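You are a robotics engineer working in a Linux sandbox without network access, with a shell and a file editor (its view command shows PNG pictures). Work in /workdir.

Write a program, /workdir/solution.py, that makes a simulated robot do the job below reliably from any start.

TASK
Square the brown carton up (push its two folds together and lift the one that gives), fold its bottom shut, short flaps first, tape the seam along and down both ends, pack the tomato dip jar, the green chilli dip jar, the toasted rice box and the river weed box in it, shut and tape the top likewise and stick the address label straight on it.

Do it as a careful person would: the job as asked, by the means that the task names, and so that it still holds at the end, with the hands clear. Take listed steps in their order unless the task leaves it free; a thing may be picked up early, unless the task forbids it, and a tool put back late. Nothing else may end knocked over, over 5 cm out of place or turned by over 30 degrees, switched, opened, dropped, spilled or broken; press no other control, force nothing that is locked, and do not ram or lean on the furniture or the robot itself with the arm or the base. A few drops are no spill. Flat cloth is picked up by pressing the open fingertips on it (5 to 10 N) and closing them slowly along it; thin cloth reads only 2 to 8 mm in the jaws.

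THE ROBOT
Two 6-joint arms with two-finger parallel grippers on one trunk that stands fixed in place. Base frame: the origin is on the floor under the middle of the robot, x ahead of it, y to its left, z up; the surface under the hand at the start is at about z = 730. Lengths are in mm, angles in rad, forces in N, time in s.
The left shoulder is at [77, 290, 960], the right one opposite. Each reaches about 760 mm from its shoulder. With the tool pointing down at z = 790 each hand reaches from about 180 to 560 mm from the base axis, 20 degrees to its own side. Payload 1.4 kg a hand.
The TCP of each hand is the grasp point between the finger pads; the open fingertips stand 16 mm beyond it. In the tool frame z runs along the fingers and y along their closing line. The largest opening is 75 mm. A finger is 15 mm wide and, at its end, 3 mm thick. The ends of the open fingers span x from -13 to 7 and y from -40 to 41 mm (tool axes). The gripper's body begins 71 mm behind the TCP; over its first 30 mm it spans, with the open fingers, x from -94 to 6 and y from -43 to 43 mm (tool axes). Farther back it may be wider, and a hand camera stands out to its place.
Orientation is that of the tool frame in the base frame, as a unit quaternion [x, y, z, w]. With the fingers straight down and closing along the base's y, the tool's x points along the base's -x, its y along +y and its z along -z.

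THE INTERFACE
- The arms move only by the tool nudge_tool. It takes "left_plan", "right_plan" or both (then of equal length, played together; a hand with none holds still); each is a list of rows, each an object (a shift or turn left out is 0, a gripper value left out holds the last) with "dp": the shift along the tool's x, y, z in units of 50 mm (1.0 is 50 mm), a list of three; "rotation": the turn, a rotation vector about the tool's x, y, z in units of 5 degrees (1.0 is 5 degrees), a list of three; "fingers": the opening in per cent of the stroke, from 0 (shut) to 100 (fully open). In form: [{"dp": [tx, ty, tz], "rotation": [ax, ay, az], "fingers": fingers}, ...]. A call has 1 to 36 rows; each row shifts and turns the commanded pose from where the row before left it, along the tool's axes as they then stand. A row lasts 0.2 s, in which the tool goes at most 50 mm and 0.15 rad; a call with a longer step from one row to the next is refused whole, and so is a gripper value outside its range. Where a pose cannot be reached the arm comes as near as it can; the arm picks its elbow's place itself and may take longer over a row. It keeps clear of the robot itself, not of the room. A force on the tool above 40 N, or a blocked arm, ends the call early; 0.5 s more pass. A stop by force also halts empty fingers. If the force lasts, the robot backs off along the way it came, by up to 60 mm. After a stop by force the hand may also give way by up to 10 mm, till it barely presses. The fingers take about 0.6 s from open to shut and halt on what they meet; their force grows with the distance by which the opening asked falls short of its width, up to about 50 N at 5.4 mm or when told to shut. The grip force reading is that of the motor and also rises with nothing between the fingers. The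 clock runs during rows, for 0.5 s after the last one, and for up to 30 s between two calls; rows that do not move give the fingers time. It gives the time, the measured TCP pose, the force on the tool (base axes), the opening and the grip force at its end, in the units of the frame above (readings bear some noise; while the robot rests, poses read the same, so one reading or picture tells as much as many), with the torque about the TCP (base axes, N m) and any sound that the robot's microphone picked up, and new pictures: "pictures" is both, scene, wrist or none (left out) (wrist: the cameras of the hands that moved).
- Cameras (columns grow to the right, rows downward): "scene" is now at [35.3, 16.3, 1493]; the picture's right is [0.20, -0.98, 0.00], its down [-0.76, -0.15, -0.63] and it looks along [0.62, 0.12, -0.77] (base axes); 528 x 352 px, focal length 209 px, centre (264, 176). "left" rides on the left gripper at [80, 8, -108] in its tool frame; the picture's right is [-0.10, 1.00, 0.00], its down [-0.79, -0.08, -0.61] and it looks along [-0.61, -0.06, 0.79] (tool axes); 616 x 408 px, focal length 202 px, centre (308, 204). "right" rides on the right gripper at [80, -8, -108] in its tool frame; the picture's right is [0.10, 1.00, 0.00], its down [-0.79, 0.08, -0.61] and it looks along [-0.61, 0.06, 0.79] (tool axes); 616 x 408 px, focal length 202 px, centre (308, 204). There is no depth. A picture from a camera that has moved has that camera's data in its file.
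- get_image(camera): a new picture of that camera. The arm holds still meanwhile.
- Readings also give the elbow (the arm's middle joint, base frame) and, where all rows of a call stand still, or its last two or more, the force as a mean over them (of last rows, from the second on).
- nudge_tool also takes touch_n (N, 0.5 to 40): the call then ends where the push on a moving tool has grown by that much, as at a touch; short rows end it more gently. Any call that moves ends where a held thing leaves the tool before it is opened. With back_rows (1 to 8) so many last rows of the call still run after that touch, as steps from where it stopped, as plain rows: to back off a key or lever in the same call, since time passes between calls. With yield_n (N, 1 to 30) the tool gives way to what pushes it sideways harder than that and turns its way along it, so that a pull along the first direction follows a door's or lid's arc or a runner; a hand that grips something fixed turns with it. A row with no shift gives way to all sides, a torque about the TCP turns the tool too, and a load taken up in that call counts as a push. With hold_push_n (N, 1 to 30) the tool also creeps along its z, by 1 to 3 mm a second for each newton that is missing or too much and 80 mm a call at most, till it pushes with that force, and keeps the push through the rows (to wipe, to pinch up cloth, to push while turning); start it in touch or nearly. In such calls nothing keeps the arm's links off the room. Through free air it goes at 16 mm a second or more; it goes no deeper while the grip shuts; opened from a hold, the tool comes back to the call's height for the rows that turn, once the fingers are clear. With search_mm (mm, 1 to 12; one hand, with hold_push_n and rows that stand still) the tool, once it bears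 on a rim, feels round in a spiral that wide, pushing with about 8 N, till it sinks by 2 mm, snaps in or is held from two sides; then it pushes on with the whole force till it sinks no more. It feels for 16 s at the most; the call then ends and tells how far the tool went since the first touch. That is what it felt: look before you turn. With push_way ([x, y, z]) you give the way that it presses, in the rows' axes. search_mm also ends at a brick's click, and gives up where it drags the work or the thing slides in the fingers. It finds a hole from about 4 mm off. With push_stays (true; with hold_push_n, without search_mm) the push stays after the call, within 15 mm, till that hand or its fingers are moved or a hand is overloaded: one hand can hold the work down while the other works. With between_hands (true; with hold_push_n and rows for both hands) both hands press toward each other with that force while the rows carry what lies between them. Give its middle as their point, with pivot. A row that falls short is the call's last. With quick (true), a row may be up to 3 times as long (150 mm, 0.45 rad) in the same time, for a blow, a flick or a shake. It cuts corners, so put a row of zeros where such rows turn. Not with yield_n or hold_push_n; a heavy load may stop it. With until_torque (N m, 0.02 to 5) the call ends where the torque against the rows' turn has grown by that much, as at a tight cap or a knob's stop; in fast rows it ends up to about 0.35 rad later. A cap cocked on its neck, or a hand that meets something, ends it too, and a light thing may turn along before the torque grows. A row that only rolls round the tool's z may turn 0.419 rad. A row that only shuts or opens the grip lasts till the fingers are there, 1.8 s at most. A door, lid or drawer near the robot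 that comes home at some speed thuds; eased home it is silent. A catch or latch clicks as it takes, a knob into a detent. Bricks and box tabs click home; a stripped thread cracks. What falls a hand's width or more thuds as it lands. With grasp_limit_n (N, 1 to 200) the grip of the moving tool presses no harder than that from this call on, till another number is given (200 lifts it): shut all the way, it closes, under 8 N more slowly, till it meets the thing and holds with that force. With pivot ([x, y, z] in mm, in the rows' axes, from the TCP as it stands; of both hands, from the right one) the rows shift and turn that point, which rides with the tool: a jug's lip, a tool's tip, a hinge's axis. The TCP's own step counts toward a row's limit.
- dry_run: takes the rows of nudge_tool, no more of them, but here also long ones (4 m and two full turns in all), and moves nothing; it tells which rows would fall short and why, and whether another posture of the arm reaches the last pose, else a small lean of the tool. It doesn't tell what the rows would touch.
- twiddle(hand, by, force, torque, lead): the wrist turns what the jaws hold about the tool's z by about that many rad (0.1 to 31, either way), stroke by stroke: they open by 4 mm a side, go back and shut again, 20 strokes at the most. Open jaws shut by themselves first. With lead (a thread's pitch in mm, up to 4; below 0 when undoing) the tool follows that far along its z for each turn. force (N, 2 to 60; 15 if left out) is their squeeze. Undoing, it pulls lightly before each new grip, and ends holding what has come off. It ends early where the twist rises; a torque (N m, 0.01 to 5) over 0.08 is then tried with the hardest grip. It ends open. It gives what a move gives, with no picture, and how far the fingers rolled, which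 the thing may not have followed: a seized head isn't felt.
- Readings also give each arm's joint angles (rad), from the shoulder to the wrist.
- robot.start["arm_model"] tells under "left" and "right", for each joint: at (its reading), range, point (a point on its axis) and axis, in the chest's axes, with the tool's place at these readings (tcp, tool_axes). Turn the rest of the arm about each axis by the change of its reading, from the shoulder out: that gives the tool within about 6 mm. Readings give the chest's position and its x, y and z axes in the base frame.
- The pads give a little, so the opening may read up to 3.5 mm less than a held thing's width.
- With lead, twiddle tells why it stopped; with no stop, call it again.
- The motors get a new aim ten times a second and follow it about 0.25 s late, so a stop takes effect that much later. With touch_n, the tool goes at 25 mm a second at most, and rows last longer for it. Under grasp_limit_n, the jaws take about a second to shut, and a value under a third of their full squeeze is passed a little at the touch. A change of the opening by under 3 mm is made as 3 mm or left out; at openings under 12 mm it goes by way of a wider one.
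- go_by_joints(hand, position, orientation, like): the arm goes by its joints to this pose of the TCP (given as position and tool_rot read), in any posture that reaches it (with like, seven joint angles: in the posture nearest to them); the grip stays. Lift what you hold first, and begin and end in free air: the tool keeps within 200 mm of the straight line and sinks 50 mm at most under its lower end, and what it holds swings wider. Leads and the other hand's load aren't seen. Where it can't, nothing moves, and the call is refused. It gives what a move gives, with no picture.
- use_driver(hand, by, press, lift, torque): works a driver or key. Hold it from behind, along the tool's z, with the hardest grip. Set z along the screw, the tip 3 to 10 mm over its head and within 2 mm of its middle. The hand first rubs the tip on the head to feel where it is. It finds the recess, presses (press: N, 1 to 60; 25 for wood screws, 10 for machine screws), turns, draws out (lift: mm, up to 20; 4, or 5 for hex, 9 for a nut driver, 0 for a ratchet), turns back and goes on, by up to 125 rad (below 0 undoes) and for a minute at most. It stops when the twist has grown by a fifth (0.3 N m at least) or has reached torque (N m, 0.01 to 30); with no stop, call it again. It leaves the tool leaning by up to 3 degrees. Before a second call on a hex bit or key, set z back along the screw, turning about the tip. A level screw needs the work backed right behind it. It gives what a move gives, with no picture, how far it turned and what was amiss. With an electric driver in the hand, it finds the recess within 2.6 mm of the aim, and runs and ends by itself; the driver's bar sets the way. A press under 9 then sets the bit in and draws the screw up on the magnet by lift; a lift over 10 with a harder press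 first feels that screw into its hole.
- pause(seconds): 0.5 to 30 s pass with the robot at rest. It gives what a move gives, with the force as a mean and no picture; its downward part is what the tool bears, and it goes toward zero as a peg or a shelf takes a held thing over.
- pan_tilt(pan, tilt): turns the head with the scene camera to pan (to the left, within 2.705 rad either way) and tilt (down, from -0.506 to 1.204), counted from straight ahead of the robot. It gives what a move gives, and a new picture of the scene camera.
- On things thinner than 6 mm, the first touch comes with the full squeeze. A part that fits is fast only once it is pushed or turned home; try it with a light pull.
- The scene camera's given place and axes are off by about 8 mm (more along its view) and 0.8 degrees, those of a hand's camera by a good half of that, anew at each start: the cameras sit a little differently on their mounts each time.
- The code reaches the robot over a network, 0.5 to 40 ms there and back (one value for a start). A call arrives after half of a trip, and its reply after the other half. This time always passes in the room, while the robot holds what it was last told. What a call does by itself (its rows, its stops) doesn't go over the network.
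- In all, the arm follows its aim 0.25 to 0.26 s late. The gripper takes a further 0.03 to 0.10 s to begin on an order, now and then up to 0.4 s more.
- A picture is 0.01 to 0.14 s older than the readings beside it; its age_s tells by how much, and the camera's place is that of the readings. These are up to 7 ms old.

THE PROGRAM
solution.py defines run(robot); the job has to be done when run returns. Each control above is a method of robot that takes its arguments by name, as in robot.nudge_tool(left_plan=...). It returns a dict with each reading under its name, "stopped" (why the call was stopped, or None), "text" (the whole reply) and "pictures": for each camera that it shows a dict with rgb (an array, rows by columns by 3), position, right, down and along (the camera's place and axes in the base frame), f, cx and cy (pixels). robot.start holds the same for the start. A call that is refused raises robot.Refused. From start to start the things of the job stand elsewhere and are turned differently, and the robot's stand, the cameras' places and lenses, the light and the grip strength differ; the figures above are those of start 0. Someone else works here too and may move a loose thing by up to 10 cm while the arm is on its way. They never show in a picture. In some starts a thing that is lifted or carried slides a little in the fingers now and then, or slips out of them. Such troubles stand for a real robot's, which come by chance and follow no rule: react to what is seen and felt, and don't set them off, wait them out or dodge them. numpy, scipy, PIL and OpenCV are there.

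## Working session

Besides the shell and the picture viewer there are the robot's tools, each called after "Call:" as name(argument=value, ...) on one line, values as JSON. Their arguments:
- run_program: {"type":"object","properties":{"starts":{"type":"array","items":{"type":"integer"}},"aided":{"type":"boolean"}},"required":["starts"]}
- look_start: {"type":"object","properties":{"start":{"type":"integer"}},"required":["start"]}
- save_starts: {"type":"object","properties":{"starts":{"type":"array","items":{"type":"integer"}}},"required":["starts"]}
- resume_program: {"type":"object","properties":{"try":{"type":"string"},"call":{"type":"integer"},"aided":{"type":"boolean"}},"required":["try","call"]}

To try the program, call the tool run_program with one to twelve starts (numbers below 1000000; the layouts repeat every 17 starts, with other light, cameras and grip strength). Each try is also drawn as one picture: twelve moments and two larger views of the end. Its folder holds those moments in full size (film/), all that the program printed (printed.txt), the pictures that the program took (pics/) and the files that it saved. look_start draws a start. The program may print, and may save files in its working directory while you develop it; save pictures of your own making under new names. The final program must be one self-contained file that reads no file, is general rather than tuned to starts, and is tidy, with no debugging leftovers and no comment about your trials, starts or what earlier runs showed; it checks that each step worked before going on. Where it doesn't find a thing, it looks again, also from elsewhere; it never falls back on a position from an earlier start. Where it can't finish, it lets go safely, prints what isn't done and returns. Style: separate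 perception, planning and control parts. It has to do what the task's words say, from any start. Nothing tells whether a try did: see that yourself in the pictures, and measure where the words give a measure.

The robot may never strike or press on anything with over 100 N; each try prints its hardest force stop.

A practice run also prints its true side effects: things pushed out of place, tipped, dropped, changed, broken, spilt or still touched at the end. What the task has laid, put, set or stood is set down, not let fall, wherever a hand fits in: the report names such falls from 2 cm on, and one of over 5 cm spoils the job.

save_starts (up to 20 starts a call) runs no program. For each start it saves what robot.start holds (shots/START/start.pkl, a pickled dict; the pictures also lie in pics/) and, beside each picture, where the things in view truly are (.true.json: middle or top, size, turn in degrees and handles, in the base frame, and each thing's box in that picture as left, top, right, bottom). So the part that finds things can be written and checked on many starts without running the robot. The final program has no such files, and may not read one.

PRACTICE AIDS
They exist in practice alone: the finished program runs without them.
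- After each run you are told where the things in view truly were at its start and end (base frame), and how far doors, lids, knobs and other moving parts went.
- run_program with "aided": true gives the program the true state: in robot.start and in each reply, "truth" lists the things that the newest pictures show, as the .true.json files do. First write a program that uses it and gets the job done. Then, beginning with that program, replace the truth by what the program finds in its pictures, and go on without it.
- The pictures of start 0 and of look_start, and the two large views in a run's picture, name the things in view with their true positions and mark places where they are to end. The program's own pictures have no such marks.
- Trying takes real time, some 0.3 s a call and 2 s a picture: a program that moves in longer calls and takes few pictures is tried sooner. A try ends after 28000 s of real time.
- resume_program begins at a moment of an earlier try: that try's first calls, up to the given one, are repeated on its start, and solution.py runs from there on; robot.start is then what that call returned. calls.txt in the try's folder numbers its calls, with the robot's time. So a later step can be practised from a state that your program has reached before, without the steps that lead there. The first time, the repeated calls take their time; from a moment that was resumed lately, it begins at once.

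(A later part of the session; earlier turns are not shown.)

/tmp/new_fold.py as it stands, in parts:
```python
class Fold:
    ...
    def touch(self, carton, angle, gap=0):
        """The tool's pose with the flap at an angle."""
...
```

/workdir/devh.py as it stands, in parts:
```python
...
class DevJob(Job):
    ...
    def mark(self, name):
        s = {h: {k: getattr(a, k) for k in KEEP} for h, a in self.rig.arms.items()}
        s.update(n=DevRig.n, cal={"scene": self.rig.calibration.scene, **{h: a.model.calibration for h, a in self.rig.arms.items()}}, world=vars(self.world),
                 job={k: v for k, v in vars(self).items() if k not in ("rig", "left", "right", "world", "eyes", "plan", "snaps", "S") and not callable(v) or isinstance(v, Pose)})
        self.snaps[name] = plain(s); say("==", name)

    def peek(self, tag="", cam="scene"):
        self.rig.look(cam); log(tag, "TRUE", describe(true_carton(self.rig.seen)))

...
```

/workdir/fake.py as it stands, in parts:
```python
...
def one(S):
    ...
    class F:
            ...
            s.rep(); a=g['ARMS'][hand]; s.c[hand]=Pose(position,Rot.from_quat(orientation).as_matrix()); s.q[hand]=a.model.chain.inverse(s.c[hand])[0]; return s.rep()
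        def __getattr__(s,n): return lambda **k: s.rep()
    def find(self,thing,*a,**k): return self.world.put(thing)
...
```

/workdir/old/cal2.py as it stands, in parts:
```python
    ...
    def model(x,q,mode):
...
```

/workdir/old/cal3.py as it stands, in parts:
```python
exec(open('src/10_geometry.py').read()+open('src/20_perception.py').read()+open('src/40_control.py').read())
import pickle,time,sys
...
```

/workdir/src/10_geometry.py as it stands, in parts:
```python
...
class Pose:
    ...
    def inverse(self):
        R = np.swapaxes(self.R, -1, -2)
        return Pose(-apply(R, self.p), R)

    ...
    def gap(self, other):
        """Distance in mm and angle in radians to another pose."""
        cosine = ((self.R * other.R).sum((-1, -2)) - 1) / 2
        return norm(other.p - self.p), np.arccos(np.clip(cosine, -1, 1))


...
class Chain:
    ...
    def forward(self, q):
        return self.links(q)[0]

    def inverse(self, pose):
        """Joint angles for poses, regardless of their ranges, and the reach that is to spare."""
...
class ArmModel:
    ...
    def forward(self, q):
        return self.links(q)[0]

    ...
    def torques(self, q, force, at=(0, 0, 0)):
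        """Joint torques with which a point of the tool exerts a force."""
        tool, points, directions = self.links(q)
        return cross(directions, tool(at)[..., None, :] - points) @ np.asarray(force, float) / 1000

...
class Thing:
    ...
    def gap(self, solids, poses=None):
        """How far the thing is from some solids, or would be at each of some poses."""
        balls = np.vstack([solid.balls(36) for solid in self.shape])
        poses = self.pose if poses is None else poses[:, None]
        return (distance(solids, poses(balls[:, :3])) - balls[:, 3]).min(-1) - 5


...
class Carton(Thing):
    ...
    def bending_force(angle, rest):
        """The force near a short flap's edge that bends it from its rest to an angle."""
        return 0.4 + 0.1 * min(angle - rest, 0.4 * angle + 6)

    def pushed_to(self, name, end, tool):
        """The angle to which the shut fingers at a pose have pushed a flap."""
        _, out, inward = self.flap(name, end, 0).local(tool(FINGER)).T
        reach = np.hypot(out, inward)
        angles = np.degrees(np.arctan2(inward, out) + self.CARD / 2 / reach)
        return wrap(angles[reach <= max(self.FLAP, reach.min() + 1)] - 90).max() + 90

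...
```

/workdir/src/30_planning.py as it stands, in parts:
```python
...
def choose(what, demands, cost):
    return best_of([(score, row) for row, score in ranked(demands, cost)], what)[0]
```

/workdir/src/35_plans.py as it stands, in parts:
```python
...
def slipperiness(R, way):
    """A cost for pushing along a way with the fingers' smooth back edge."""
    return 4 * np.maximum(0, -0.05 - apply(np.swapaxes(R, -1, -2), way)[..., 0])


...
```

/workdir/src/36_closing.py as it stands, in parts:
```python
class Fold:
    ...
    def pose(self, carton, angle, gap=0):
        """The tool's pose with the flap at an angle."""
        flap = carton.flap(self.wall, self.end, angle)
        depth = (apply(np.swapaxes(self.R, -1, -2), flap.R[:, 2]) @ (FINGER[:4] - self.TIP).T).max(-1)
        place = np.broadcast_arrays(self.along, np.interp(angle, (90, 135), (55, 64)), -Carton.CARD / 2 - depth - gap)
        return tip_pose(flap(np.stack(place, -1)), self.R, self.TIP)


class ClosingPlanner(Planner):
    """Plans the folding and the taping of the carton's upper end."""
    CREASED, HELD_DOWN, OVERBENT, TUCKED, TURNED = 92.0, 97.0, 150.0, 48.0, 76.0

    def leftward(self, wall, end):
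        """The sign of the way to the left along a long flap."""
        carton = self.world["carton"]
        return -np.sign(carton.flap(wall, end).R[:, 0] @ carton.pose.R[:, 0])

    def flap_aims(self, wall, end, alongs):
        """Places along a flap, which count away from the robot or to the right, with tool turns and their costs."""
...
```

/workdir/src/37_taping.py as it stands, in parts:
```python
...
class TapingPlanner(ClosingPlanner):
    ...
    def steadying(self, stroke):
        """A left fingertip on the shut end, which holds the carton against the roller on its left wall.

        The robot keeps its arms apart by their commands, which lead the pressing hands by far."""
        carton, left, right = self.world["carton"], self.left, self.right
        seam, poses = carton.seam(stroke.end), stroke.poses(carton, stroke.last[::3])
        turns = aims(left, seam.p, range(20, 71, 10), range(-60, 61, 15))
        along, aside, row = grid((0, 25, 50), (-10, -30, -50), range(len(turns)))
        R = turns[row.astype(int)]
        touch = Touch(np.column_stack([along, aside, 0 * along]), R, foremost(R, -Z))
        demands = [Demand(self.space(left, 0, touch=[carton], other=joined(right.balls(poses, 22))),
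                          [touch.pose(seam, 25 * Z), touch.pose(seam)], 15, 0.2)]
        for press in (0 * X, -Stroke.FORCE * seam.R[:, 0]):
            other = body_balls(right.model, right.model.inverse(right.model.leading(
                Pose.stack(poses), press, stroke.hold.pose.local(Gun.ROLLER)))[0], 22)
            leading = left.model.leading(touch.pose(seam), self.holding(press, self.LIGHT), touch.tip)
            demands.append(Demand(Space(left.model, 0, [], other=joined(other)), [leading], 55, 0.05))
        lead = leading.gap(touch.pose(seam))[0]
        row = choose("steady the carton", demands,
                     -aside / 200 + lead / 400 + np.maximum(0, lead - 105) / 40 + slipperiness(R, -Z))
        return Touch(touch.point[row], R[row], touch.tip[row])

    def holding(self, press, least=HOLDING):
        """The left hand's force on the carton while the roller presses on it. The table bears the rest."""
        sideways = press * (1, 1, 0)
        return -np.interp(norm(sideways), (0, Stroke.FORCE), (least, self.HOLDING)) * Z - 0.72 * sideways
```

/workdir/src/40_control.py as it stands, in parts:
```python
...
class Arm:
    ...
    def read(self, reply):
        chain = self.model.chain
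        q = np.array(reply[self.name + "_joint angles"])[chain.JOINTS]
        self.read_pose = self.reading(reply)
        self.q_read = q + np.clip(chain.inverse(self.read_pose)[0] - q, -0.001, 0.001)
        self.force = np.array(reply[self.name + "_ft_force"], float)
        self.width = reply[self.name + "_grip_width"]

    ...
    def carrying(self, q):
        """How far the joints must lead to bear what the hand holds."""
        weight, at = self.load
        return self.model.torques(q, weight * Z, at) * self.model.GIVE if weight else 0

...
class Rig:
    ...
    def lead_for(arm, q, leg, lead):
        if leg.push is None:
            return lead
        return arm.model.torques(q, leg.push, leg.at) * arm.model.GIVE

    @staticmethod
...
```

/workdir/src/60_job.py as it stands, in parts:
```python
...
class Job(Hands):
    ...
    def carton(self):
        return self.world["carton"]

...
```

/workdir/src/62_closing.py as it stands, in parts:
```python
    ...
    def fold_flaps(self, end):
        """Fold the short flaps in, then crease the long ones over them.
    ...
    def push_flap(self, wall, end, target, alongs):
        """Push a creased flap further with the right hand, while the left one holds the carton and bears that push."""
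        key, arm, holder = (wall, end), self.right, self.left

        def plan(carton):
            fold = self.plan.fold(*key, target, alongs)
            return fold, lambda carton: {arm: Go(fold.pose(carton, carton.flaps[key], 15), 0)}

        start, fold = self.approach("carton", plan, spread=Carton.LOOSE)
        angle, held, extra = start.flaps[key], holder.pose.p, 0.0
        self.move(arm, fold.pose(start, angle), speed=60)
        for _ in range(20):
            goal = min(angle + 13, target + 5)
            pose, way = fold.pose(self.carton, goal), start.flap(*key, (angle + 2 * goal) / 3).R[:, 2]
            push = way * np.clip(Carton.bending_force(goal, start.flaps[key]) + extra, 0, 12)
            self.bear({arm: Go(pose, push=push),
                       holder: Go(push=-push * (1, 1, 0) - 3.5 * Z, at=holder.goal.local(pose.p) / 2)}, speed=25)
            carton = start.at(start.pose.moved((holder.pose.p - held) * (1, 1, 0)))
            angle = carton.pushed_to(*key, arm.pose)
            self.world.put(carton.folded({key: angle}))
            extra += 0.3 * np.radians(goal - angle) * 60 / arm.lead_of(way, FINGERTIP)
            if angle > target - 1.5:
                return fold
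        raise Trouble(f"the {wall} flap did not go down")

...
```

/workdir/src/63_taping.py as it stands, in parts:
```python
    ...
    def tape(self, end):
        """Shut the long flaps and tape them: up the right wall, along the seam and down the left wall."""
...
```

```bash
cd /workdir && for r in runs/09[2-6]_start5; do grep -H -B7 "STOP.*blocked" $r/log.txt | cut -c1-170; done
```

```text
runs/092_start5/log.txt-[357]  TRUE carton [ 506. -156.  854.] yaw -52 Y[  -0.   -0. -100.] sh 90 Fb=90 Rb=90 Bb=90 Lb=90
runs/092_start5/log.txt-[358]      L [ 475. -120.  912.] lag[-5.  5. -9.] p[  0.  -1. -10.] F[-2.  2.  9.] w25.2
runs/092_start5/log.txt-[359]  TRUE carton [ 506. -156.  854.] yaw -52 Y[  -0.   -0. -100.] sh 90 Fb=90 Rb=90 Bb=90 Lb=90
runs/092_start5/log.txt-[360]      L [ 474. -120.  912.] lag[ -4.   5. -10.] p[ -0.  -0. -11.] F[-0. -0. 11.] w25.2
runs/092_start5/log.txt-[361]  TRUE carton [ 506. -156.  854.] yaw -52 Y[  -0.   -0. -100.] sh 90 Fb=90 Rb=90 Bb=90 Lb=90
runs/092_start5/log.txt-[362]      L [ 475. -120.  914.] lag[ -5.   5. -11.] p[ -0.  -0. -12.] F[ 1. -1. 12.] w25.2
runs/092_start5/log.txt-[363]  TRUE carton [ 506. -156.  854.] yaw -52 Y[  -0.   -0. -100.] sh 90 Fb=90 Rb=90 Bb=90 Lb=90
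runs/092_start5/log.txt:[364]    STOP stopped in row 1 (left hand): the arm was blocked (hand on something outside); the commanded pose is now the measured one
```

```bash
cd /workdir && sed -n 240,305p src/10_geometry.py && grep -n "class Label" -A32 src/10_geometry.py && grep -n "^class Thing" -A62 src/10_geometry.py && grep -n "^class Gripped" -A22 src/10_geometry.py
```

```text
        q = [self.side * yaw, shoulder, elbow, pitch - shoulder - elbow + np.pi / 2,
             np.pi / 2 - self.side * swing, self.side * roll]
        return np.stack(q, -1), self.UPPER + fore - span


class ArmModel:
    """The true arm: the chain with its calibration, its flex and its camera's mount."""
    STIFFNESS = vec(80, 80, 80, 10.5, 10.5, 10.5)
    FLEX = 0.15 / STIFFNESS
    GIVE = 1 / STIFFNESS + FLEX
    SAG = np.radians([0, 0.3, 0.4, 1.0, 1.0, 0])
    SPREAD = np.concatenate([np.radians([0.6, 0.5, 0.9, 3.5, 2.5, 1.3]), [20] * 3,
                             [3, 3, 6], np.radians([0.5] * 3)])

    def __init__(self, chain, mount):
        self.chain, self.given_mount = chain, mount
        self.calibration = np.zeros(15)

    def sag(self, q):
        tool, points, directions = self.chain.links(q)
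        hand, forearm = tool((-40, 0, -110))[..., None, :], points[..., 2:4, :].mean(-2, keepdims=True)
        lever = -cross(directions, hand - points)[..., 2]
        lever[..., :3] -= cross(directions, forearm - points)[..., :3, 2]
        return self.SAG * lever / 300

    def true_joints(self, q_read):
        return q_read + self.calibration[:6] + self.sag(q_read)

    def read_joints(self, q):
        return q - self.calibration[:6] - self.sag(q)

    def links(self, q):
        tool, points, directions = self.chain.links(q)
        shift = self.calibration[6:9]
        return tool.moved(shift), points + shift, directions

    def forward(self, q):
        return self.links(q)[0]

    def inverse(self, pose):
        """Joint angles for poses, and how far (rad) they stay within the arm's limits."""
        q, spare = self.chain.inverse(pose.moved(-self.calibration[6:9]))
        return q, np.minimum(self.margin(q), spare / 80)

    def margin(self, q):
        offset = self.calibration[:6]
        return np.minimum(q - self.chain.low - np.maximum(offset, 0),
                          self.chain.high + np.minimum(offset, 0) - q).min(-1)

    def torques(self, q, force, at=(0, 0, 0)):
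        """Joint torques with which a point of the tool exerts a force."""
        tool, points, directions = self.links(q)
        return cross(directions, tool(at)[..., None, :] - points) @ np.asarray(force, float) / 1000

    def leading(self, pose, force, at):
        """Where the command stands while a point of the tool at a pose exerts a force."""
        q = self.inverse(pose)[0]
        return self.forward(q + self.torques(q, force, at) * self.GIVE)

    def stiffness(self, q, at):
        """Force per mm at a point of the tool."""
        levers = self.torques(q, np.eye(3), at)
        return np.linalg.inv(1000 * levers.T @ (levers * self.GIVE[:, None]))

    def mount(self, calibration=None):
        c = self.calibration if calibration is None else calibration
444:class Label(Thing):
445-    """The address label. Its y runs along it, away from the end that overhangs the feeder."""
446-    WIDTH, LENGTH, FEEDER_TOP = 76.0, 114.0, 75.0
447-
448-    def __init__(self):
449-        super().__init__("address label", [Solid(Pose(), (self.WIDTH + 1, self.LENGTH + 1, 0.2))], ["white"])
450-        self.pose = on_table(0, 0, 0, self.FEEDER_TOP)
451-
452-    def feeder(self):
453-        return Thing("label feeder", [block((-60, 60), (-34, 84), (-self.FEEDER_TOP, 0))]).at(self.pose)
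454-
455-
456-class Gun(Thing):
457-    """The tape gun. Its frame is under its middle as it lies, x toward its head."""
458-    ROLLER, ROLLER_RADIUS = vec(141, -50, 29), 12.0
459-    GIRTH, WEIGHT, BALANCE = 22.0, 4.3, vec(30, -5, 25)
460-    ROLL, HANDLE = vec(38, 10, 29), vec(-86.5, -17, 29)
461-
462-    def __init__(self):
463-        shape = [Solid(Pose(self.ROLL), (105, 105, 56), True), Solid(Pose(self.HANDLE), (134, 22, 36)),
464-                 Solid(Pose(self.ROLLER), (24, 24, 56), True), Solid(Pose((118, -26, 29), rz(-55)), (50, 20, 56)),
465-                 Solid(Pose((0, -3, 3)), (70, 50, 6))]
466-        marks = [Solid(Pose(self.ROLL + (0, 0, 25)), (73, 73, 1), True), Solid(Pose(self.HANDLE), (127.5, 17.5, 29.5))]
467-        super().__init__("tape gun", shape, ["red"], marks, turns=range(0, 360, 8))
468-
469-
470-class Carton(Thing):
471-    """The carton. Its frame lies in the middle of the squared walls: x runs from the
472-    left wall to the right, y from the bottom to the top, z from front to back."""
473-    LENGTH, WIDTH, CARD, FLAP = 210.0, 150.0, 3.5, 75.0
474-    HINGE = {"front": 48.0, "right": 44.5, "back": 48.0, "left": 44.5}
475-    ENDS = {"bottom": -1, "top": 1}
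476-    HALF = vec(LENGTH / 2 + CARD, 48 + CARD / 2, WIDTH / 2 + CARD)
380:class Thing:
381-    """A rigid thing: the solids that fill it, and those (marks) that show its paints."""
382-    PRINT, SQUEEZE, GIRTH = 0.0, 200.0, 45.0
383-    WEIGHT, BALANCE = 0.0, np.zeros(3)
384-
385-    def __init__(self, name, shape, paints=(), marks=None, turns=range(0, 180, 15)):
386-        self.name, self.shape, self.paints, self.turns = name, shape, paints, turns
387-        self.marks, self.pose = marks or shape, on_table(0, 0, 0)
388-
389-    def at(self, pose):
390-        other = copy.copy(self)
391-        other.pose = pose
392-        return other
393-
394-    def changed(self, change):
395-        return self.at(twisted(self.pose, change))
396-
397-    def bodies(self):
398-        return [self.pose(mark.vertices()) for mark in self.marks]
399-
400-    def solids(self):
401-        return [solid.placed(self.pose) for solid in self.shape]
402-
403-    def balls(self, frame):
404-        """Balls that stand in for the thing, in the frame of the hand that carries it."""
405-        return np.vstack([solid.placed(frame.inverse()).balls(24) for solid in self.solids()])
406-
407-    def gap(self, solids, poses=None):
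408-        """How far the thing is from some solids, or would be at each of some poses."""
409-        balls = np.vstack([solid.balls(36) for solid in self.shape])
410-        poses = self.pose if poses is None else poses[:, None]
411-        return (distance(solids, poses(balls[:, :3])) - balls[:, 3]).min(-1) - 5
412-
413-
414-class Gripped(Thing):
415-    """A thing in a hand. It shifts and turns along the tool's axes."""
416-
417-    def __init__(self, thing, grip, tool):
418-        super().__init__(thing.name, thing.shape, thing.paints, thing.marks)
419-        self.pose, self.tool = tool * grip.inverse(), tool
420-
421-    def changed(self, change):
422-        return self.at(self.tool * twisted(Pose(), change) * self.tool.inverse() * self.pose)
423-
424-
425-class Jar(Thing):
426-    def __init__(self, name, paint):
427-        super().__init__(name, [Solid(Pose((0, 0, 33)), (52, 52, 66), True)], [paint],
428-                         [Solid(Pose((0, 0, 58.5)), (43.5, 43.5, 15), True)], turns=[0])
429-
430-
431-class Packet(Thing):
432-    """A small box. A white print, so many mm long, parts its paint."""
433-    PRINT, SQUEEZE, GIRTH = 50.0, 12.0, 42.0
434-
435-    def __init__(self, name, paint, size):
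436-        middle = Pose((0, 0, size[2] / 2))
437-        super().__init__(name, [Solid(middle, size)], [paint, "white"], [Solid(middle, vec(*size) - (1, 1.5, 1))])
438-
439-
440-GOODS = [Jar("tomato dip jar", "red"), Jar("green chilli dip jar", "green"),
441-         Packet("toasted rice box", "yellow", (45, 75, 40)), Packet("river weed box", "teal", (45, 85, 35))]
442-
414:class Gripped(Thing):
415-    """A thing in a hand. It shifts and turns along the tool's axes."""
416-
417-    def __init__(self, thing, grip, tool):
418-        super().__init__(thing.name, thing.shape, thing.paints, thing.marks)
419-        self.pose, self.tool = tool * grip.inverse(), tool
420-
421-    def changed(self, change):
422-        return self.at(self.tool * twisted(Pose(), change) * self.tool.inverse() * self.pose)
423-
424-
425-class Jar(Thing):
426-    def __init__(self, name, paint):
427-        super().__init__(name, [Solid(Pose((0, 0, 33)), (52, 52, 66), True)], [paint],
428-                         [Solid(Pose((0, 0, 58.5)), (43.5, 43.5, 15), True)], turns=[0])
429-
430-
431-class Packet(Thing):
432-    """A small box. A white print, so many mm long, parts its paint."""
433-    PRINT, SQUEEZE, GIRTH = 50.0, 12.0, 42.0
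434-
435-    def __init__(self, name, paint, size):
436-        middle = Pose((0, 0, size[2] / 2))
```

```bash
cd /workdir && cat src/30_planning.py && sed -n 1,150p src/35_plans.py
```

```text
# ======================================================================
# Planning
# ======================================================================

def hand_balls(opening):
    """Balls (x, y, z, radius) that fill the gripper, in the tool's frame; fingertips first."""
    balls = []
    for z, xs, out, radius in ((13, (-9, 2), 1.5, 3), (4, (-14, -6, 2), 1.5, 4), (-10, (-25, -12, 0), 2, 6),
                               (-28, (-44, -24, -3), 5, 9), (-55, (-80, -57, -33, -8), 11, 14)):
        balls += [(x, side * (opening / 2 + out), z, radius) for side in (1, -1) for x in xs]
    balls += [(x, y, -84, 16) for x in (-80, -56, -32, -8) for y in (-29, 0, 29)]
    balls += [(-44, 0, z, 31) for z in (-115, -140, -170)]
    balls += [(x, 0, -118, 10) for x in (0, 25, 50)] + [(86, 0, -116, 24)]
    return np.array(balls, float)


TIP_BALLS, FINGER_BALLS = 10, 22
ARM_RADII = vec(34, 44, 36, 36, 38, 40, 58, 42, 42)


def body_balls(model, q, opening, held=None):
    """Centres and radii of the balls that fill an arm and what it holds."""
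    tool, points, directions = model.links(q)
    hand = hand_balls(opening)
    hand = hand if held is None else np.vstack([hand, held])
    centres = tool.p[..., None, :] + hand[:, :3] @ np.swapaxes(tool.R, -1, -2)
    shoulder, elbow, wrist, swivel = np.moveaxis(points[..., 1:5, :], -2, 0)
    arm = [swivel - 68 * model.chain.side * directions[..., 4, :]]
    arm += [wrist + (elbow - wrist) * part for part in (0, 0.2, 0.4, 0.6, 0.8, 1)]
    arm += [elbow + (shoulder - elbow) * part for part in (0.3, 0.6)]
    return np.concatenate([centres, np.stack(arm, -2)], -2), np.concatenate([hand[:, 3], ARM_RADII])


def joined(balls):
    """Rows of sets of balls as one set."""
    centres, radii = balls
    return centres.reshape(-1, 3), np.tile(radii, len(centres))


def distance_to(solids, centres, radii):
    """The least distance of each set of balls from some solids."""
    least = np.full(centres.shape[:-2], 200.0)
    low, high = centres.min(tuple(range(centres.ndim - 1))), centres.max(tuple(range(centres.ndim - 1)))
    for solid in solids:
        reach = np.abs(solid.pose.R) @ solid.half + 120
        if (solid.pose.p + reach > low).all() and (solid.pose.p - reach < high).all():
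            least = np.minimum(least, (solid.distance(centres) - radii).min(-1))
    return least


def distance_between(first, second):
    """The least distance between two sets of balls."""
    (a, a_radii), (b, b_radii) = first, second
    squares = (a ** 2).sum(-1)[..., None] + (b ** 2).sum(-1)[..., None, :] - 2 * a @ np.swapaxes(b, -1, -2)
    return (np.sqrt(np.maximum(squares, 0)) - a_radii[:, None] - b_radii).min((-1, -2))


class Space:
    """The room as one arm finds it.

    The whole arm keeps off the solids, and off the balls of the other arm. The first
    few balls of the fingers, and what the hand holds, may touch what is near."""
    BODY = [Solid(Pose((-20, 0, 868)), (390, 1000, 56)), Solid(Pose((0, 0, 1200)), (80, 80, 620), True)]

    def __init__(self, model, opening, solids, near=(), other=None, held=None, free_balls=TIP_BALLS):
        self.model, self.opening, self.other, self.held = model, opening, other, held
        self.solids, self.near, self.free_balls = [*self.BODY, *solids], list(near), free_balls

    def balls(self, q):
        return body_balls(self.model, q, self.opening, self.held)

    def clearance(self, q):
        centres, radii = self.balls(q)
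        least = distance_to(self.solids, centres, radii)
        if self.near:
            rest = np.r_[self.free_balls:len(hand_balls(0)), -len(ARM_RADII):0]
            least = np.minimum(least, distance_to(self.near, centres[..., rest, :], radii[rest]))
        if self.other is not None:
            least = np.minimum(least, distance_between((centres, radii), self.other) - 10)
        return least

    def passable(self, a, b, floor):
        count = 2 + int(np.abs((b - a) * vec(500, 500, 400, 260, 200, 110)).sum() / 22)
        q = np.linspace(a, b, count)
        return (self.clearance(q) >= floor(q)).all()

    def route(self, start, goal):
        """Joint waypoints from start to goal through free air, with room to spare if there is any."""
        try:
            return self.route_with(18.0, start, goal)
        except Trouble:
            return self.route_with(6.0, start, goal)

    def route_with(self, margin, start, goal):
        ends = np.array([start, goal])
        places, slack = self.model.forward(ends), np.minimum(self.clearance(ends), margin) - 1.5

        def floor(q):
            length, angle = places.gap(self.model.forward(q)[:, None])
            return np.minimum(margin, (slack + 0.1 * (length + 100 * angle)).min(1))

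        if self.passable(start, goal, floor):
            return [goal]
        outs, ins = self.escapes(start, floor), self.escapes(goal, floor)
        ways = sorted(([start, a, b, goal] for a in outs for b in ins), key=lambda way: norm(np.diff(way, axis=0)).sum())
        for way in ways:
            if self.passable(way[1], way[2], floor):
                return self.shortened(way, floor)
        way = self.grow_trees(*[max(side, key=lambda q: self.clearance(q)) for side in (outs, ins)], floor)
        return self.shortened([start, *way, goal], floor)

    def escapes(self, q, floor):
        """A posture itself, and those that are freely reached from it by backing and rising."""
        pose = self.model.forward(q)
        back, up = vec((0, 60, 40, 0, 60, 0), (70, 0, 70, 140, 140, 220))
        joints, margin = self.model.inverse(pose.backed(back[:, None]).moved(up[:, None] * Z))
        return [q] + [other for other in joints[margin > 0.03] if self.passable(q, other, floor)]

    def grow_trees(self, start, goal, floor):
        trees, random = [([start], [None]), ([goal], [None])], np.random.default_rng(0)
        low = np.maximum(np.minimum(start, goal) - 0.9, self.model.chain.low + 0.1)
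        high = np.minimum(np.maximum(start, goal) + 0.9, self.model.chain.high - 0.1)

        def extend(tree, target, step):
            nodes, parents = tree
            i = int(np.argmin(norm(np.array(nodes) - target)))
            q = nodes[i] + (target - nodes[i]) * min(1, step / (norm(target - nodes[i]) + 1e-9))
            if not self.passable(nodes[i], q, floor):
                return False
            nodes.append(q)
            parents.append(i)
            return True

        def branch(tree):
            i, way = len(tree[0]) - 1, []
            while i is not None:
                way.append(tree[0][i])
                i = tree[1][i]
            return way

        for n in range(600):
            one, other = trees[n % 2], trees[1 - n % 2]
            target = random.uniform(low, high)
            if n % 4 < 2:
                target = np.clip(random.normal(one[0][random.integers(len(one[0]))], 0.25), low, high)
            if extend(one, target, 0.4) and extend(other, one[0][-1], 9):
                return branch(trees[0])[::-1] + branch(trees[1])[1:]
        raise Trouble("no free way for the arm was found")

    def shortened(self, way, floor):
        short, i = [], 0
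        while i < len(way) - 1:
            i = next(j for j in range(len(way) - 1, i, -1) if j == i + 1 or self.passable(way[i], way[j], floor))
            short.append(way[i])
        return short


class Demand:
    """Rows of tool poses that an arm has to reach, with so much room (mm) and so much play (rad)."""

    def __init__(self, space, poses, room=15.0, play=0.25):
        self.space, self.room = space, room
        self.q, margin = space.model.inverse(Pose.stack(poses, 1))
        self.suppleness = np.minimum(margin.min(1) / play, 1)
        self.suppleness[np.abs(np.diff(self.q, axis=1)).max((1, 2), initial=0) > 2.0] = -1

    def roominess(self, rows):
        return self.space.clearance(self.q[rows]).min(1) / self.room

    def merits(self):
        """How well each row is met: 1 at best, and not above 0 if it is not."""
        merit, reached = self.suppleness.copy(), np.nonzero(self.suppleness > 0)[0]
        for rows in np.array_split(reached, 1 + len(reached) // 200):
            merit[rows] = np.minimum(merit[rows], self.roominess(rows))
        return merit


def ranked(demands, cost, count=1):
    """The best few rows that meet all demands, each with its score: 1 at best, less its cost."""
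    merit = np.min([demand.suppleness for demand in demands], 0)
    cost = np.broadcast_to(cost, merit.shape)
    order = np.nonzero((merit > 0) & np.isfinite(cost))[0]
    order, best = order[np.argsort((cost - merit)[order], kind="stable")], []
    for first in range(0, len(order), 60):
        rows = order[first:first + 60]
        if len(best) == count and (merit - cost)[rows[0]] <= best[-1][1]:
            break
        for demand in demands:
            if len(rows):
                merit[rows] = np.minimum(merit[rows], demand.roominess(rows))
                rows = rows[merit[rows] > 0]
        best = sorted(best + list(zip(rows, (merit - cost)[rows])), key=lambda pair: -pair[1])[:count]
    return best


def best_of(options, what):
    """The rest of the option whose first item, its score, is the highest."""
    if not options:
        raise Trouble(f"no way was found to {what}")
    return max(options, key=lambda option: option[0])[1:]


def choose(what, demands, cost):
    return best_of([(score, row) for row, score in ranked(demands, cost)], what)[0]


class Touch:
    """A fingertip on a point of a thing. The point is in the thing's frame, the tool's R in the room's."""

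    def __init__(self, point, R, tip):
        self.point, self.R, self.tip = point, R, tip

    def pose(self, frame, shift=0):
        return tip_pose(frame(self.point) + shift, self.R, self.tip)


class Hold:
    """A grip on a thing: the tool's pose in the thing's frame, and the opening and the length of the way in."""

    def __init__(self, arm, pose, opening, way_in):
        self.arm, self.pose, self.opening, self.way_in = arm, pose, opening, way_in

    def hover(self, frame):
        return (frame * self.pose).backed(self.way_in)

    def settled(self, part):
        """The grip after the thing has turned some part of the way to lie flush between the pads."""
        closing = self.pose.R[:, 1]
        turn = cross(closing, unit(closing * (1, 1, 0)))
        return Pose(self.pose.p, exp_rot(part * turn) @ self.pose.R)


def aims(arm, point, pitches, swings=range(-45, 46, 15), rolls=range(-120, 121, 20)):
    """Orientations of a tool near a point, counted from the plane that the arm works in."""
    pitch, swing, roll = grid(pitches, swings, rolls)
    return down(heading(point - arm.model.chain.base), pitch) @ rx(swing) @ rz(roll)


def slipperiness(R, way):
    """A cost for pushing along a way with the fingers' smooth back edge."""
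    return 4 * np.maximum(0, -0.05 - apply(np.swapaxes(R, -1, -2), way)[..., 0])


def slide(start, goal, part, haste=1.0):
    """Poses part of the way along the table from a start to goals. Haste lets the shift outrun the turn."""
    turn = wrap(heading(goal.R[..., 0]) - heading(start.R[:, 0]))
    return Pose(start.p + (goal.p - start.p) * np.minimum(1, part * haste)[..., None], rz(part * turn) @ start.R)


class Planner:
    """Chooses places for things, and ways for the hands that are within reach and free."""
    FAR_ROOM = block((545, 900), (-700, -10), (TABLE, TABLE + 200))
    PARKS = {"left": Pose((230, 430, 1000), down(20, 20)), "right": Pose((130, -560, 1000), down(-70, 20))}

    def __init__(self, world, left, right):
        self.world, self.left, self.right = world, left, right

    def other(self, arm):
        return self.left if arm is self.right else self.right

    def space(self, arm, opening=None, put=(), touch=(), skip=(), other="as it is", **options):
        """An arm's room, with some things put elsewhere, some to be touched and some left out."""
        things = {**self.world.things, **{thing.name: thing for thing in put}}
        left_out = [*skip, *[thing.name for thing in touch]]
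        return Space(arm.model, arm.opening if opening is None else opening,
                     [solid for name, thing in things.items() if name not in left_out for solid in thing.solids()],
                     [solid for thing in touch for solid in thing.solids()],
                     self.other(arm).balls() if isinstance(other, str) else other, arm.held, **options)

    def lookouts(self, arm, point, count, distances, room):
        """Postures from which a hand's camera sees a point, as unlike each other as can be."""
        random, n = np.random.default_rng(0), 1500 + 400 * count
        eye = point + unit(np.column_stack([random.uniform(-1.3, 0.4, n), random.uniform(-1.3, 1.3, n), np.ones(n)])
                           ) * random.uniform(*distances, (n, 1))
        R = axes(point - eye, vec(1, 0.01, 0.02)) @ rz(random.uniform(0, 360, n)) @ rx(-random.uniform(10, 28, n))
        demand = Demand(self.space(arm), [Pose(eye, R) * arm.model.mount().inverse()], room, 0.15)
        q = demand.q[demand.suppleness >= 1, 0][demand.roominess(demand.suppleness >= 1) >= 1]
        if not len(q):
            raise Trouble("no place to look from was found")
        weights = vec(1.5, 1.5, 1.5, 1, 1, 0.6)
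        picks = [np.argmin(norm((q - (arm.q_goal if count == 1 else q.mean(0))) * weights))]
        while len(picks) < count:
            picks.append(np.argmax(norm((q[:, None] - q[picks]) * weights).min(1)))
        return list(q[picks])

    def press(self, arm, point, frames, space):
        """A shut fingertip that presses down on a point of a thing, in each of the thing's frames."""
        R = aims(arm, frames[0](point), range(0, 81, 10))
        touch = Touch(point, R, foremost(R, -Z))
        poses = [touch.pose(frames[0], 30 * Z)] + [touch.pose(frame) for frame in frames]
        cost = 0.8 * (1 + R[:, 2, 2]) + slipperiness(R, -Z)
        return [(Touch(point, R[row], touch.tip[row]), score) for row, score in ranked([Demand(space, poses, 10)], cost)]

    # ---------------------------------------------------------------- places for the carton

    def work_place(self):
        """Where the carton stands for the work: x runs along it to the right, y away from the robot."""
        x, y, yaw = grid(range(400, 580, 10), range(-260, -80, 10), (-46, -52, -58))
        places = on_table(x, y, yaw)[:, None]
        foot = places(np.column_stack(grid((-108, 0, 108), (-78, 78), (20,))))
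        sweep = places(np.column_stack(grid((-128, 0, 128), (-90, 40, 160), (20,))))
        fixed = self.world.solids("table", "carton", *[good.name for good in GOODS])
        cost = np.hypot(x - 480, y + 160) + np.abs(yaw + 52) * 2
        cost += 4 * np.maximum(0, 15 - self.world.table.inset(foot).min(1))
        cost += 2 * np.maximum(0, 25 - distance(fixed, sweep).min(1))
        return places[np.argmin(cost), 0]

    @staticmethod
    def place_of(carton):
        return on_table(*carton.pose.p[:2], heading(carton.pose.R[:, 0]))

    def work_room(self, place):
        """The room that goods have to leave free for the standing carton, and for taking up the gun."""
        return [block((-128, 128), (-100, 170), (0, 200)).placed(place),
                block((-230, 130), (-150, 130), (0, 200)).placed(self.world["tape gun"].pose)]

    @staticmethod
    def flat_frame(carton_pose):
        """The frame on the table under the flat carton's middle."""
        return carton_pose.moved(75 * carton_pose.R[..., 0] + (TABLE - carton_pose.p[..., 2:]) * Z)

    FOLD_HEIGHTS = {-1: 3.0, 1: 9.0}
    FOLD_WAYS = {-1: ((-192, 30), (-192, 3), (-180, 3), (-205, 25), (-280, 100)),
                 1: ((192, 30), (192, 9), (135, 110), (10, 150), (10, 60))}

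    @staticmethod
    def fold_tool(frame, side, pitch, x, z, height=None):
        """A waypoint with a fingertip's corner before the left (-1) or the right (1) fold.

        The hand leans, and is so far open that the corner is at that height while the other finger is on the table."""
        R = rx(pitch) @ rz(-6 * side) @ axes(vec(-side * sin(24), 0, -cos(24)), -Y)
        opening = np.max((height or Planner.FOLD_HEIGHTS[side]) / np.abs(R[..., 2, 1])) - 6
        opening *= opening > 3
        corner = vec(6.5, side * (opening / 2 + 3), 16)
        return Go(frame * tip_pose(vec(x, -10, z), R, corner), opening, at=corner)

    def squaring_room(self):
        """The room that the carton and the hands need while it is squared, in the flat frame."""
        legs = [self.fold_tool(Pose(), side, pitch, *place)
                for side, way in self.FOLD_WAYS.items() for place in way for pitch in (0, 8)]
        balls = np.vstack([Cloud(hand_balls(leg.opening) + (0, 0, 0, 10)).placed(leg.to).balls for leg in legs])
        return [block((-188, 188), (-131, 131), (0, 200)), block((-250, 0), (-131, 131), (60, 200)),
                Cloud(balls[balls[:, 2] - balls[:, 3] < 80])]

    @staticmethod
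    def swept_room(start, goal, haste):
        """The room that the flat carton sweeps on its way."""
        return [block((-188, 188), (-131, 131), (0, 200)).placed(slide(start, goal, np.array(part), haste))
                for part in np.linspace(0.1, 1, 10)]

    def fold_demands(self, frames, pitches, skip):
        return [Demand(self.space(arm, 8 + 8 * side, touch=[World.TOP], skip=skip, other=None, free_balls=FINGER_BALLS),
                       [self.fold_tool(frames, side, pitch, *place).to for place in self.FOLD_WAYS[side]], 10, 0.15)
                for arm, side, pitch in zip((self.left, self.right), (-1, 1), pitches)]
```

```bash
cd /workdir && python - <<'E'
def sub(f,a,b,n=1):
    s=open(f).read(); assert s.count(a)>=1,(f,a); open(f,'w').write(s.replace(a,b) if n==0 else s.replace(a,b,n))
sub('src/10_geometry.py','''    def leading(self, pose, force, at):
        """Where the command stands while a point of the tool at a pose exerts a force."""
        q = self.inverse(pose)[0]
        return self.forward(q + self.torques(q, force, at) * self.GIVE)
''','''    def lead(self, q, force, at):
        """How far the joints' command must lead for a point of the tool to exert a force."""
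        return self.torques(q, force, at) * self.GIVE

    def strain(self, lead):
        """The wrist's share of the lead that the robot allows before it takes the arm for blocked."""
        return np.abs(lead[..., 3:4]) / 0.18

    def leading(self, pose, force, at):
        """Where the command stands while a point of the tool at a pose exerts a force."""
        q = self.inverse(pose)[0]
        return self.forward(q + self.lead(q, force, at))
''')
sub('src/40_control.py','''        return self.model.torques(q, weight * Z, at) * self.model.GIVE if weight else 0''','''        return self.model.lead(q, weight * Z, at) if weight else 0''')
sub('src/40_control.py','''        if leg.push is None:
            return lead
        return arm.model.torques(q, leg.push, leg.at) * arm.model.GIVE''','''        if leg.push is None:
            return lead
        lead = arm.model.lead(q, leg.push, leg.at)
        return lead / np.maximum(1, arm.model.strain(lead))''')
sub('src/37_taping.py','''        lead = leading.gap(touch.pose(seam))[0]
        row = choose("steady the carton", demands,
                     -aside / 200 + lead / 400 + np.maximum(0, lead - 105) / 40 + slipperiness(R, -Z))''','''        strain = left.model.strain(left.model.lead(demands[0].q[:, 1], self.holding(press), touch.tip))[:, 0]
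        row = choose("steady the carton", demands, -aside / 200 + strain / 4 + 3 * np.maximum(0, strain - 1) + slipperiness(R, -Z))''')
sub('src/10_geometry.py','''        return 0.4 + 0.1 * min(angle - rest, 0.4 * angle + 6)''','''        return 0.4 + 0.1 * min(angle - rest, 0.4 * angle + 6, 47)''')
sub('src/62_closing.py','''            if angle > target - 1.5:
                return fold''','''            if angle > target - 1.5:
                return fold''')
sub('src/62_closing.py','''goal = min(angle + 13, target + 5)''','''goal = min(angle + (13 if angle < 100 else 10), target + 5)''')
sub('src/36_closing.py','92.0, 97.0, 150.0,','92.0, 97.0, 146.0,')
E
cat > x.py <<'E'
RESUME=('099_start*','packed')
def main(j):
    p=j.bear
    def bear(legs,**k):
        p(legs,**k)
        if len(legs)==2 and k.get('speed')==25: j.peek(f"est {j.carton.pushed_to('right','top',j.right.pose):.0f}")
    j.bear=bear
    j.fold_flaps('top'); j.peek(); j.mark('folded2'); j.tape('top'); j.peek(); j.mark('taped2')
E
sed -i 's/def __getattr__(s,n): return lambda \*\*k: s.rep()/def __getattr__(s,n): return lambda **k: s.rep()/' fake.py; ./mk.sh; grep -n "steadying" /tmp/fk/log5.txt
```

```text
5 4s ok calls 896
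117:[824] plan steadying 0.3s Touch([ 50. -30.   0.] z[-15. -88. -45.] x[ 23.  42. -88.])
```

Call:
resume_program(try="099_start5", call=731, aided=true)

```text
start 5: the program ran to its end; ended at 1164 s after 224 calls; force stops 0; side effects: none; picture: runs/102_start5/film.png
truly, at the start (base frame, mm): brown carton middle [442.0, -131.0, 732.0], turned -83.0 degrees; tomato dip jar middle [474.0, 133.0, 763.0], turned -75.0 degrees; brown carton inside top [400.0, -136.0, 808.0], turned -83.0 degrees; green chilli dip jar middle [381.0, 132.0, 763.0], turned -157.0 degrees; toasted rice box middle [627.0, 25.0, 750.0], turned 73.0 degrees; river weed box middle [582.0, 121.0, 747.0], turned -123.0 degrees; address label middle [736.0, 132.0, 805.0], turned -97.0 degrees; brown carton left bottom flap middle [356.0, -112.0, 738.0], turned to 0.0 degrees (shut 90.0, open 0.0); brown carton front bottom flap middle [356.0, -142.0, 732.0], turned to 0.0 degrees (shut 90.0, open 0.0); brown carton left wall middle [438.0, -101.0, 738.0], turned to 2.0 degrees (shut 90.0, open 0.0); brown carton back bottom flap middle [376.0, -291.0, 741.0], turned to 0.0 degrees (shut 90.0, open 0.0); black die middle [516.0, 440.0, 742.0], turned -90.0 degrees; brass die middle [516.0, 360.0, 742.0], turned -90.0 degrees; brown carton back wall middle [461.0, -280.0, 741.0], turned to 178.0 degrees (shut 90.0, open 0.0); brown carton left top flap middle [520.0, -91.0, 738.0], turned to 0.0 degrees (shut 90.0, open 0.0); brown carton front top flap middle [528.0, -120.0, 732.0], turned to 0.0 degrees (shut 90.0, open 0.0)
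truly, at the end (base frame, mm): address label middle [736.0, 132.0, 805.0], turned -97.0 degrees; red tape gun middle [575.0, -451.0, 759.0], turned 46.0 degrees; brown carton right wall middle [566.0, -244.0, 780.0], turned to 88.6 degrees (shut 90.0, open 0.0); brown carton right top flap middle [542.0, -215.0, 824.0], turned to 89.9 degrees (shut 90.0, open 0.0); brown carton right bottom flap middle [542.0, -215.0, 735.0], turned to 89.7 degrees (shut 90.0, open 0.0); brown carton back wall middle [440.0, -211.0, 780.0], turned to 91.4 degrees (shut 90.0, open 0.0); brown carton back top flap middle [470.0, -187.0, 828.0], turned to 90.0 degrees (shut 90.0, open 0.0); brown carton back bottom flap middle [470.0, -187.0, 732.0], turned to 90.0 degrees (shut 90.0, open 0.0); black die middle [516.0, 440.0, 742.0], turned -90.0 degrees; brass die middle [516.0, 360.0, 742.0], turned -90.0 degrees; brown carton front top flap middle [527.0, -135.0, 828.0], turned to 90.2 degrees (shut 90.0, open 0.0); copper die middle [516.0, 280.0, 742.0], turned -90.0 degrees; brown carton left top flap middle [456.0, -107.0, 824.0], turned to 89.9 degrees (shut 90.0, open 0.0)
truly, parts that move: brown carton left bottom flap turns from 90 (shut) to 0 (open) degrees: 0 at the start, 0 to 89.7 on the way, 89.7 at the end; brown carton front bottom flap turns from 90 (shut) to 0 (open) degrees: 0 at the start, 0 to 90.1 on the way, 90 at the end; brown carton left wall turns from 90 (shut) to 0 (open) degrees: 2 at the start, 2 to 89.9 on the way, 88.6 at the end; brown carton back bottom flap turns from 90 (shut) to 0 (open) degrees: 0 at the start, 0 to 90 on the way, 90 at the end; brown carton back wall turns from 90 (shut) to 0 (open) degrees: 178 at the start, 90.1 to 178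 on the way, 91.4 at the end; brown carton left top flap turns from 90 (shut) to 0 (open) degrees: 0 at the start, 0 to 101.6 on the way, 89.9 at the end; brown carton front top flap turns from 90 (shut) to 0 (open) degrees: 0 at the start, -0.6 to 90.3 on the way, 90.2 at the end; brown carton back top flap turns from 90 (shut) to 0 (open) degrees: -0.6 at the start, -0.8 to 90.3 on the way, 90 at the end
[840] == folded2
[955] == taped2
calls 955
```

```bash
cd /workdir; grep -n "est \|>>\|STOP\|==" runs/102_start5/log.txt | cut -c1-200; ls runs/102_start5/pics | tail -8; grep -n "J0.1[5-9]\|J0.2" runs/102_start5/log.txt | sed 's/F\[[^]]*\]//g' | cut -c1-180
```

```text
42:[777] est 66 TRUE carton [ 495. -158.  780.] yaw -51 Y[  0.  -0. 100.] sh 90 Rb=90 Rt=62 Lt=48
44:[779] est 82 TRUE carton [ 495. -158.  780.] yaw -52 Y[  0.  -0. 100.] sh 90 Rb=90 Rt=80 Lt=48
46:[781] est 96 TRUE carton [ 495. -158.  780.] yaw -51 Y[  0.  -0. 100.] sh 90 Rb=90 Rt=97 Lt=48
48:[783] est 111 TRUE carton [ 495. -158.  780.] yaw -51 Y[  0.  -0. 100.] sh 90 Rb=90 Rt=111 Lt=48
50:[785] est 127 TRUE carton [ 495. -158.  780.] yaw -52 Y[  0.  -0. 100.] sh 90 Rb=90 Rt=126 Lt=48
52:[787] est 145 TRUE carton [ 495. -158.  780.] yaw -51 Y[  0.  -0. 100.] sh 90 Rb=90 Rt=145 Lt=48
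62:[798] est 68 TRUE carton [ 495. -158.  780.] yaw -51 Y[  0.  -0. 100.] sh 90 Rb=90 Rt=76 Lt=59
64:[800] est 65 TRUE carton [ 495. -158.  780.] yaw -51 Y[  0.  -0. 100.] sh 90 Rb=90 Rt=76 Lt=72
66:[802] est 65 TRUE carton [ 495. -158.  780.] yaw -51 Y[  0.  -0. 100.] sh 90 Rb=90 Rt=76 Lt=86
68:[804] est 67 TRUE carton [ 495. -158.  780.] yaw -52 Y[ -0.  -0. 100.] sh 90 Rb=90 Rt=76 Lt=100
100:[840] == folded2
112:[852]    STOP stopped (right hand): the arm was blocked; the commanded pose is now the measured one
144:[887]    >> heard: rip
149:[891]    >> heard: rip, snap, rip
151:[892]    >> heard: rip
162:[902]    >> heard: rip
165:[904]    >> heard: rip
167:[905]    >> heard: rip
169:[906]    >> heard: rip
178:[915]    >> heard: rip
180:[916]    >> heard: rip
182:[917]    >> heard: rip
194:[928]    >> heard: snap, rip
199:[932]    >> heard: rip
201:[933]    >> heard: snap, rip
204:[935]    >> heard: rip
215:[945]    >> heard: snap
226:[955] == taped2
921_left.json
921_left.png
922_scene.json
922_scene.png
942_right.json
942_right.png
943_scene.json
943_scene.png
51:[786]      L [509. -56. 889.] lag[-4. -1. -6.] p[-2.  2. -4.]  w2.4 J0.15@3 R [ 565. -184.  774.] lag[ 5.  9. 10.] p[ 2. -2. -3.]  w0.0
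111:[851]      R [ 649. -345.  950.] lag[15. -4. 67.] w21.8 J0.29@2
147:[889]      L [ 464. -125.  836.] lag[-2.  2. -3.] p[  2.  -3. -10.]  w23.2 R [ 622. -292.  950.] lag[-0.  2.  4.] p[-3.  4.  1.]  w21.8 J0.15@4
148:[890]      L [ 464. -125.  836.] lag[-2.  1. -3.] p[  3.  -3. -10.]  w23.2 R [ 623. -292.  950.] lag[-1.  2.  3.] p[-3.  4.  1.]  w21.8 J0.16@4
150:[891]      L [ 463. -124.  835.] lag[-1.  1. -2.] p[  3.  -3. -10.]  w23.4 R [ 623. -291.  974.] lag[-1.  2.  3.] p[-3.  4.  1.]  w21.8 J0.16@4
152:[892]      L [ 464. -125.  835.] lag[-2.  1. -2.] p[  3.  -3. -10.]  w23.4 R [ 623. -291. 1006.] lag[-1.  1. -5.] p[-3.  4.  1.]  w21.8 J0.16@4
158:[898]      L [ 466. -126.  838.] lag[-4.  2. -5.] p[  0.   0. -10.]  w23.4 J0.15@3 R [ 621. -290.  997.] lag[1. 1. 4.] w21.8
159:[899]      L [ 466. -126.  838.] lag[-4.  3. -5.] p[  0.   0. -10.]  w23.4 J0.15@3 R [ 622. -292. 1038.] lag[ 1. -0. -0.] w21.8
160:[900]      L [ 466. -126.  838.] lag[-4.  3. -5.] p[  0.   0. -10.]  w23.4 J0.15@3 R [ 606. -274. 1032.] lag[1. 2. 6.] w21.8
161:[901]      L [ 466. -126.  838.] lag[-4.  2. -5.] p[  0.   0. -10.]  w23.4 J0.15@3 R [ 608. -272. 1030.] lag[-1.  1. -4.] w21.8
163:[902]      L [ 466. -126.  838.] lag[-4.  3. -5.] p[  0.  -0. -10.]  w23.4 J0.15@3 R [ 608. -271. 1030.] lag[-1. -0. -4.] p[-0.  0. -2.]  w21.8
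164:[903]      L [ 466. -126.  838.] lag[-4.  3. -5.] p[  0.  -0. -10.]  w23.4 J0.15@3 R [ 605. -268. 1028.] lag[ 2. -4. -2.] p[-1.  1. -4.]  w21.8
166:[904]      L [ 466. -125.  838.] lag[-4.  2. -5.] p[  0.  -0. -10.]  w23.4 J0.15@3 R [ 604. -266. 1028.] lag[ 3. -6. -2.] p[-1.  1. -6.]  w21.8
168:[905]      L [ 466. -125.  838.] lag[-4.  2. -5.] p[  0.  -0. -10.]  w23.4 J0.15@3 R [ 575. -230. 1032.] lag[-0. -3. -3.] p[-1.  1. -6.]  w21.8
170:[906]      L [ 466. -126.  838.] lag[-4.  2. -5.] p[  0.  -0. -10.]  w23.4 J0.15@3 R [ 546. -191. 1036.] lag[-4. -1. -4.] p[-1.  1. -6.]  w21.8
198:[931]      L [ 488. -105.  836.] lag[ 1. -2. -1.] p[ -3.   3. -10.]  w0.0 J0.13@3 R [324.  68. 917.] lag[ 5. -1.  6.] p[ 3. -4. -0.]  w21.8 J0.16@4
200:[932]      L [ 489. -105.  837.] lag[ 0. -1. -2.] p[ -3.   3. -10.]  w0.0 J0.13@3 R [328.  66. 910.] lag[ 5. -6. -0.] p[ 3. -4. -0.]  w21.8 J0.16@4
202:[933]      L [ 489. -105.  837.] lag[ 0. -1. -2.] p[ -3.   3. -10.]  w0.0 J0.13@3 R [334.  59. 896.] lag[ 5. -6. -0.] p[ 3. -4. -0.]  w21.8 J0.16@4
```

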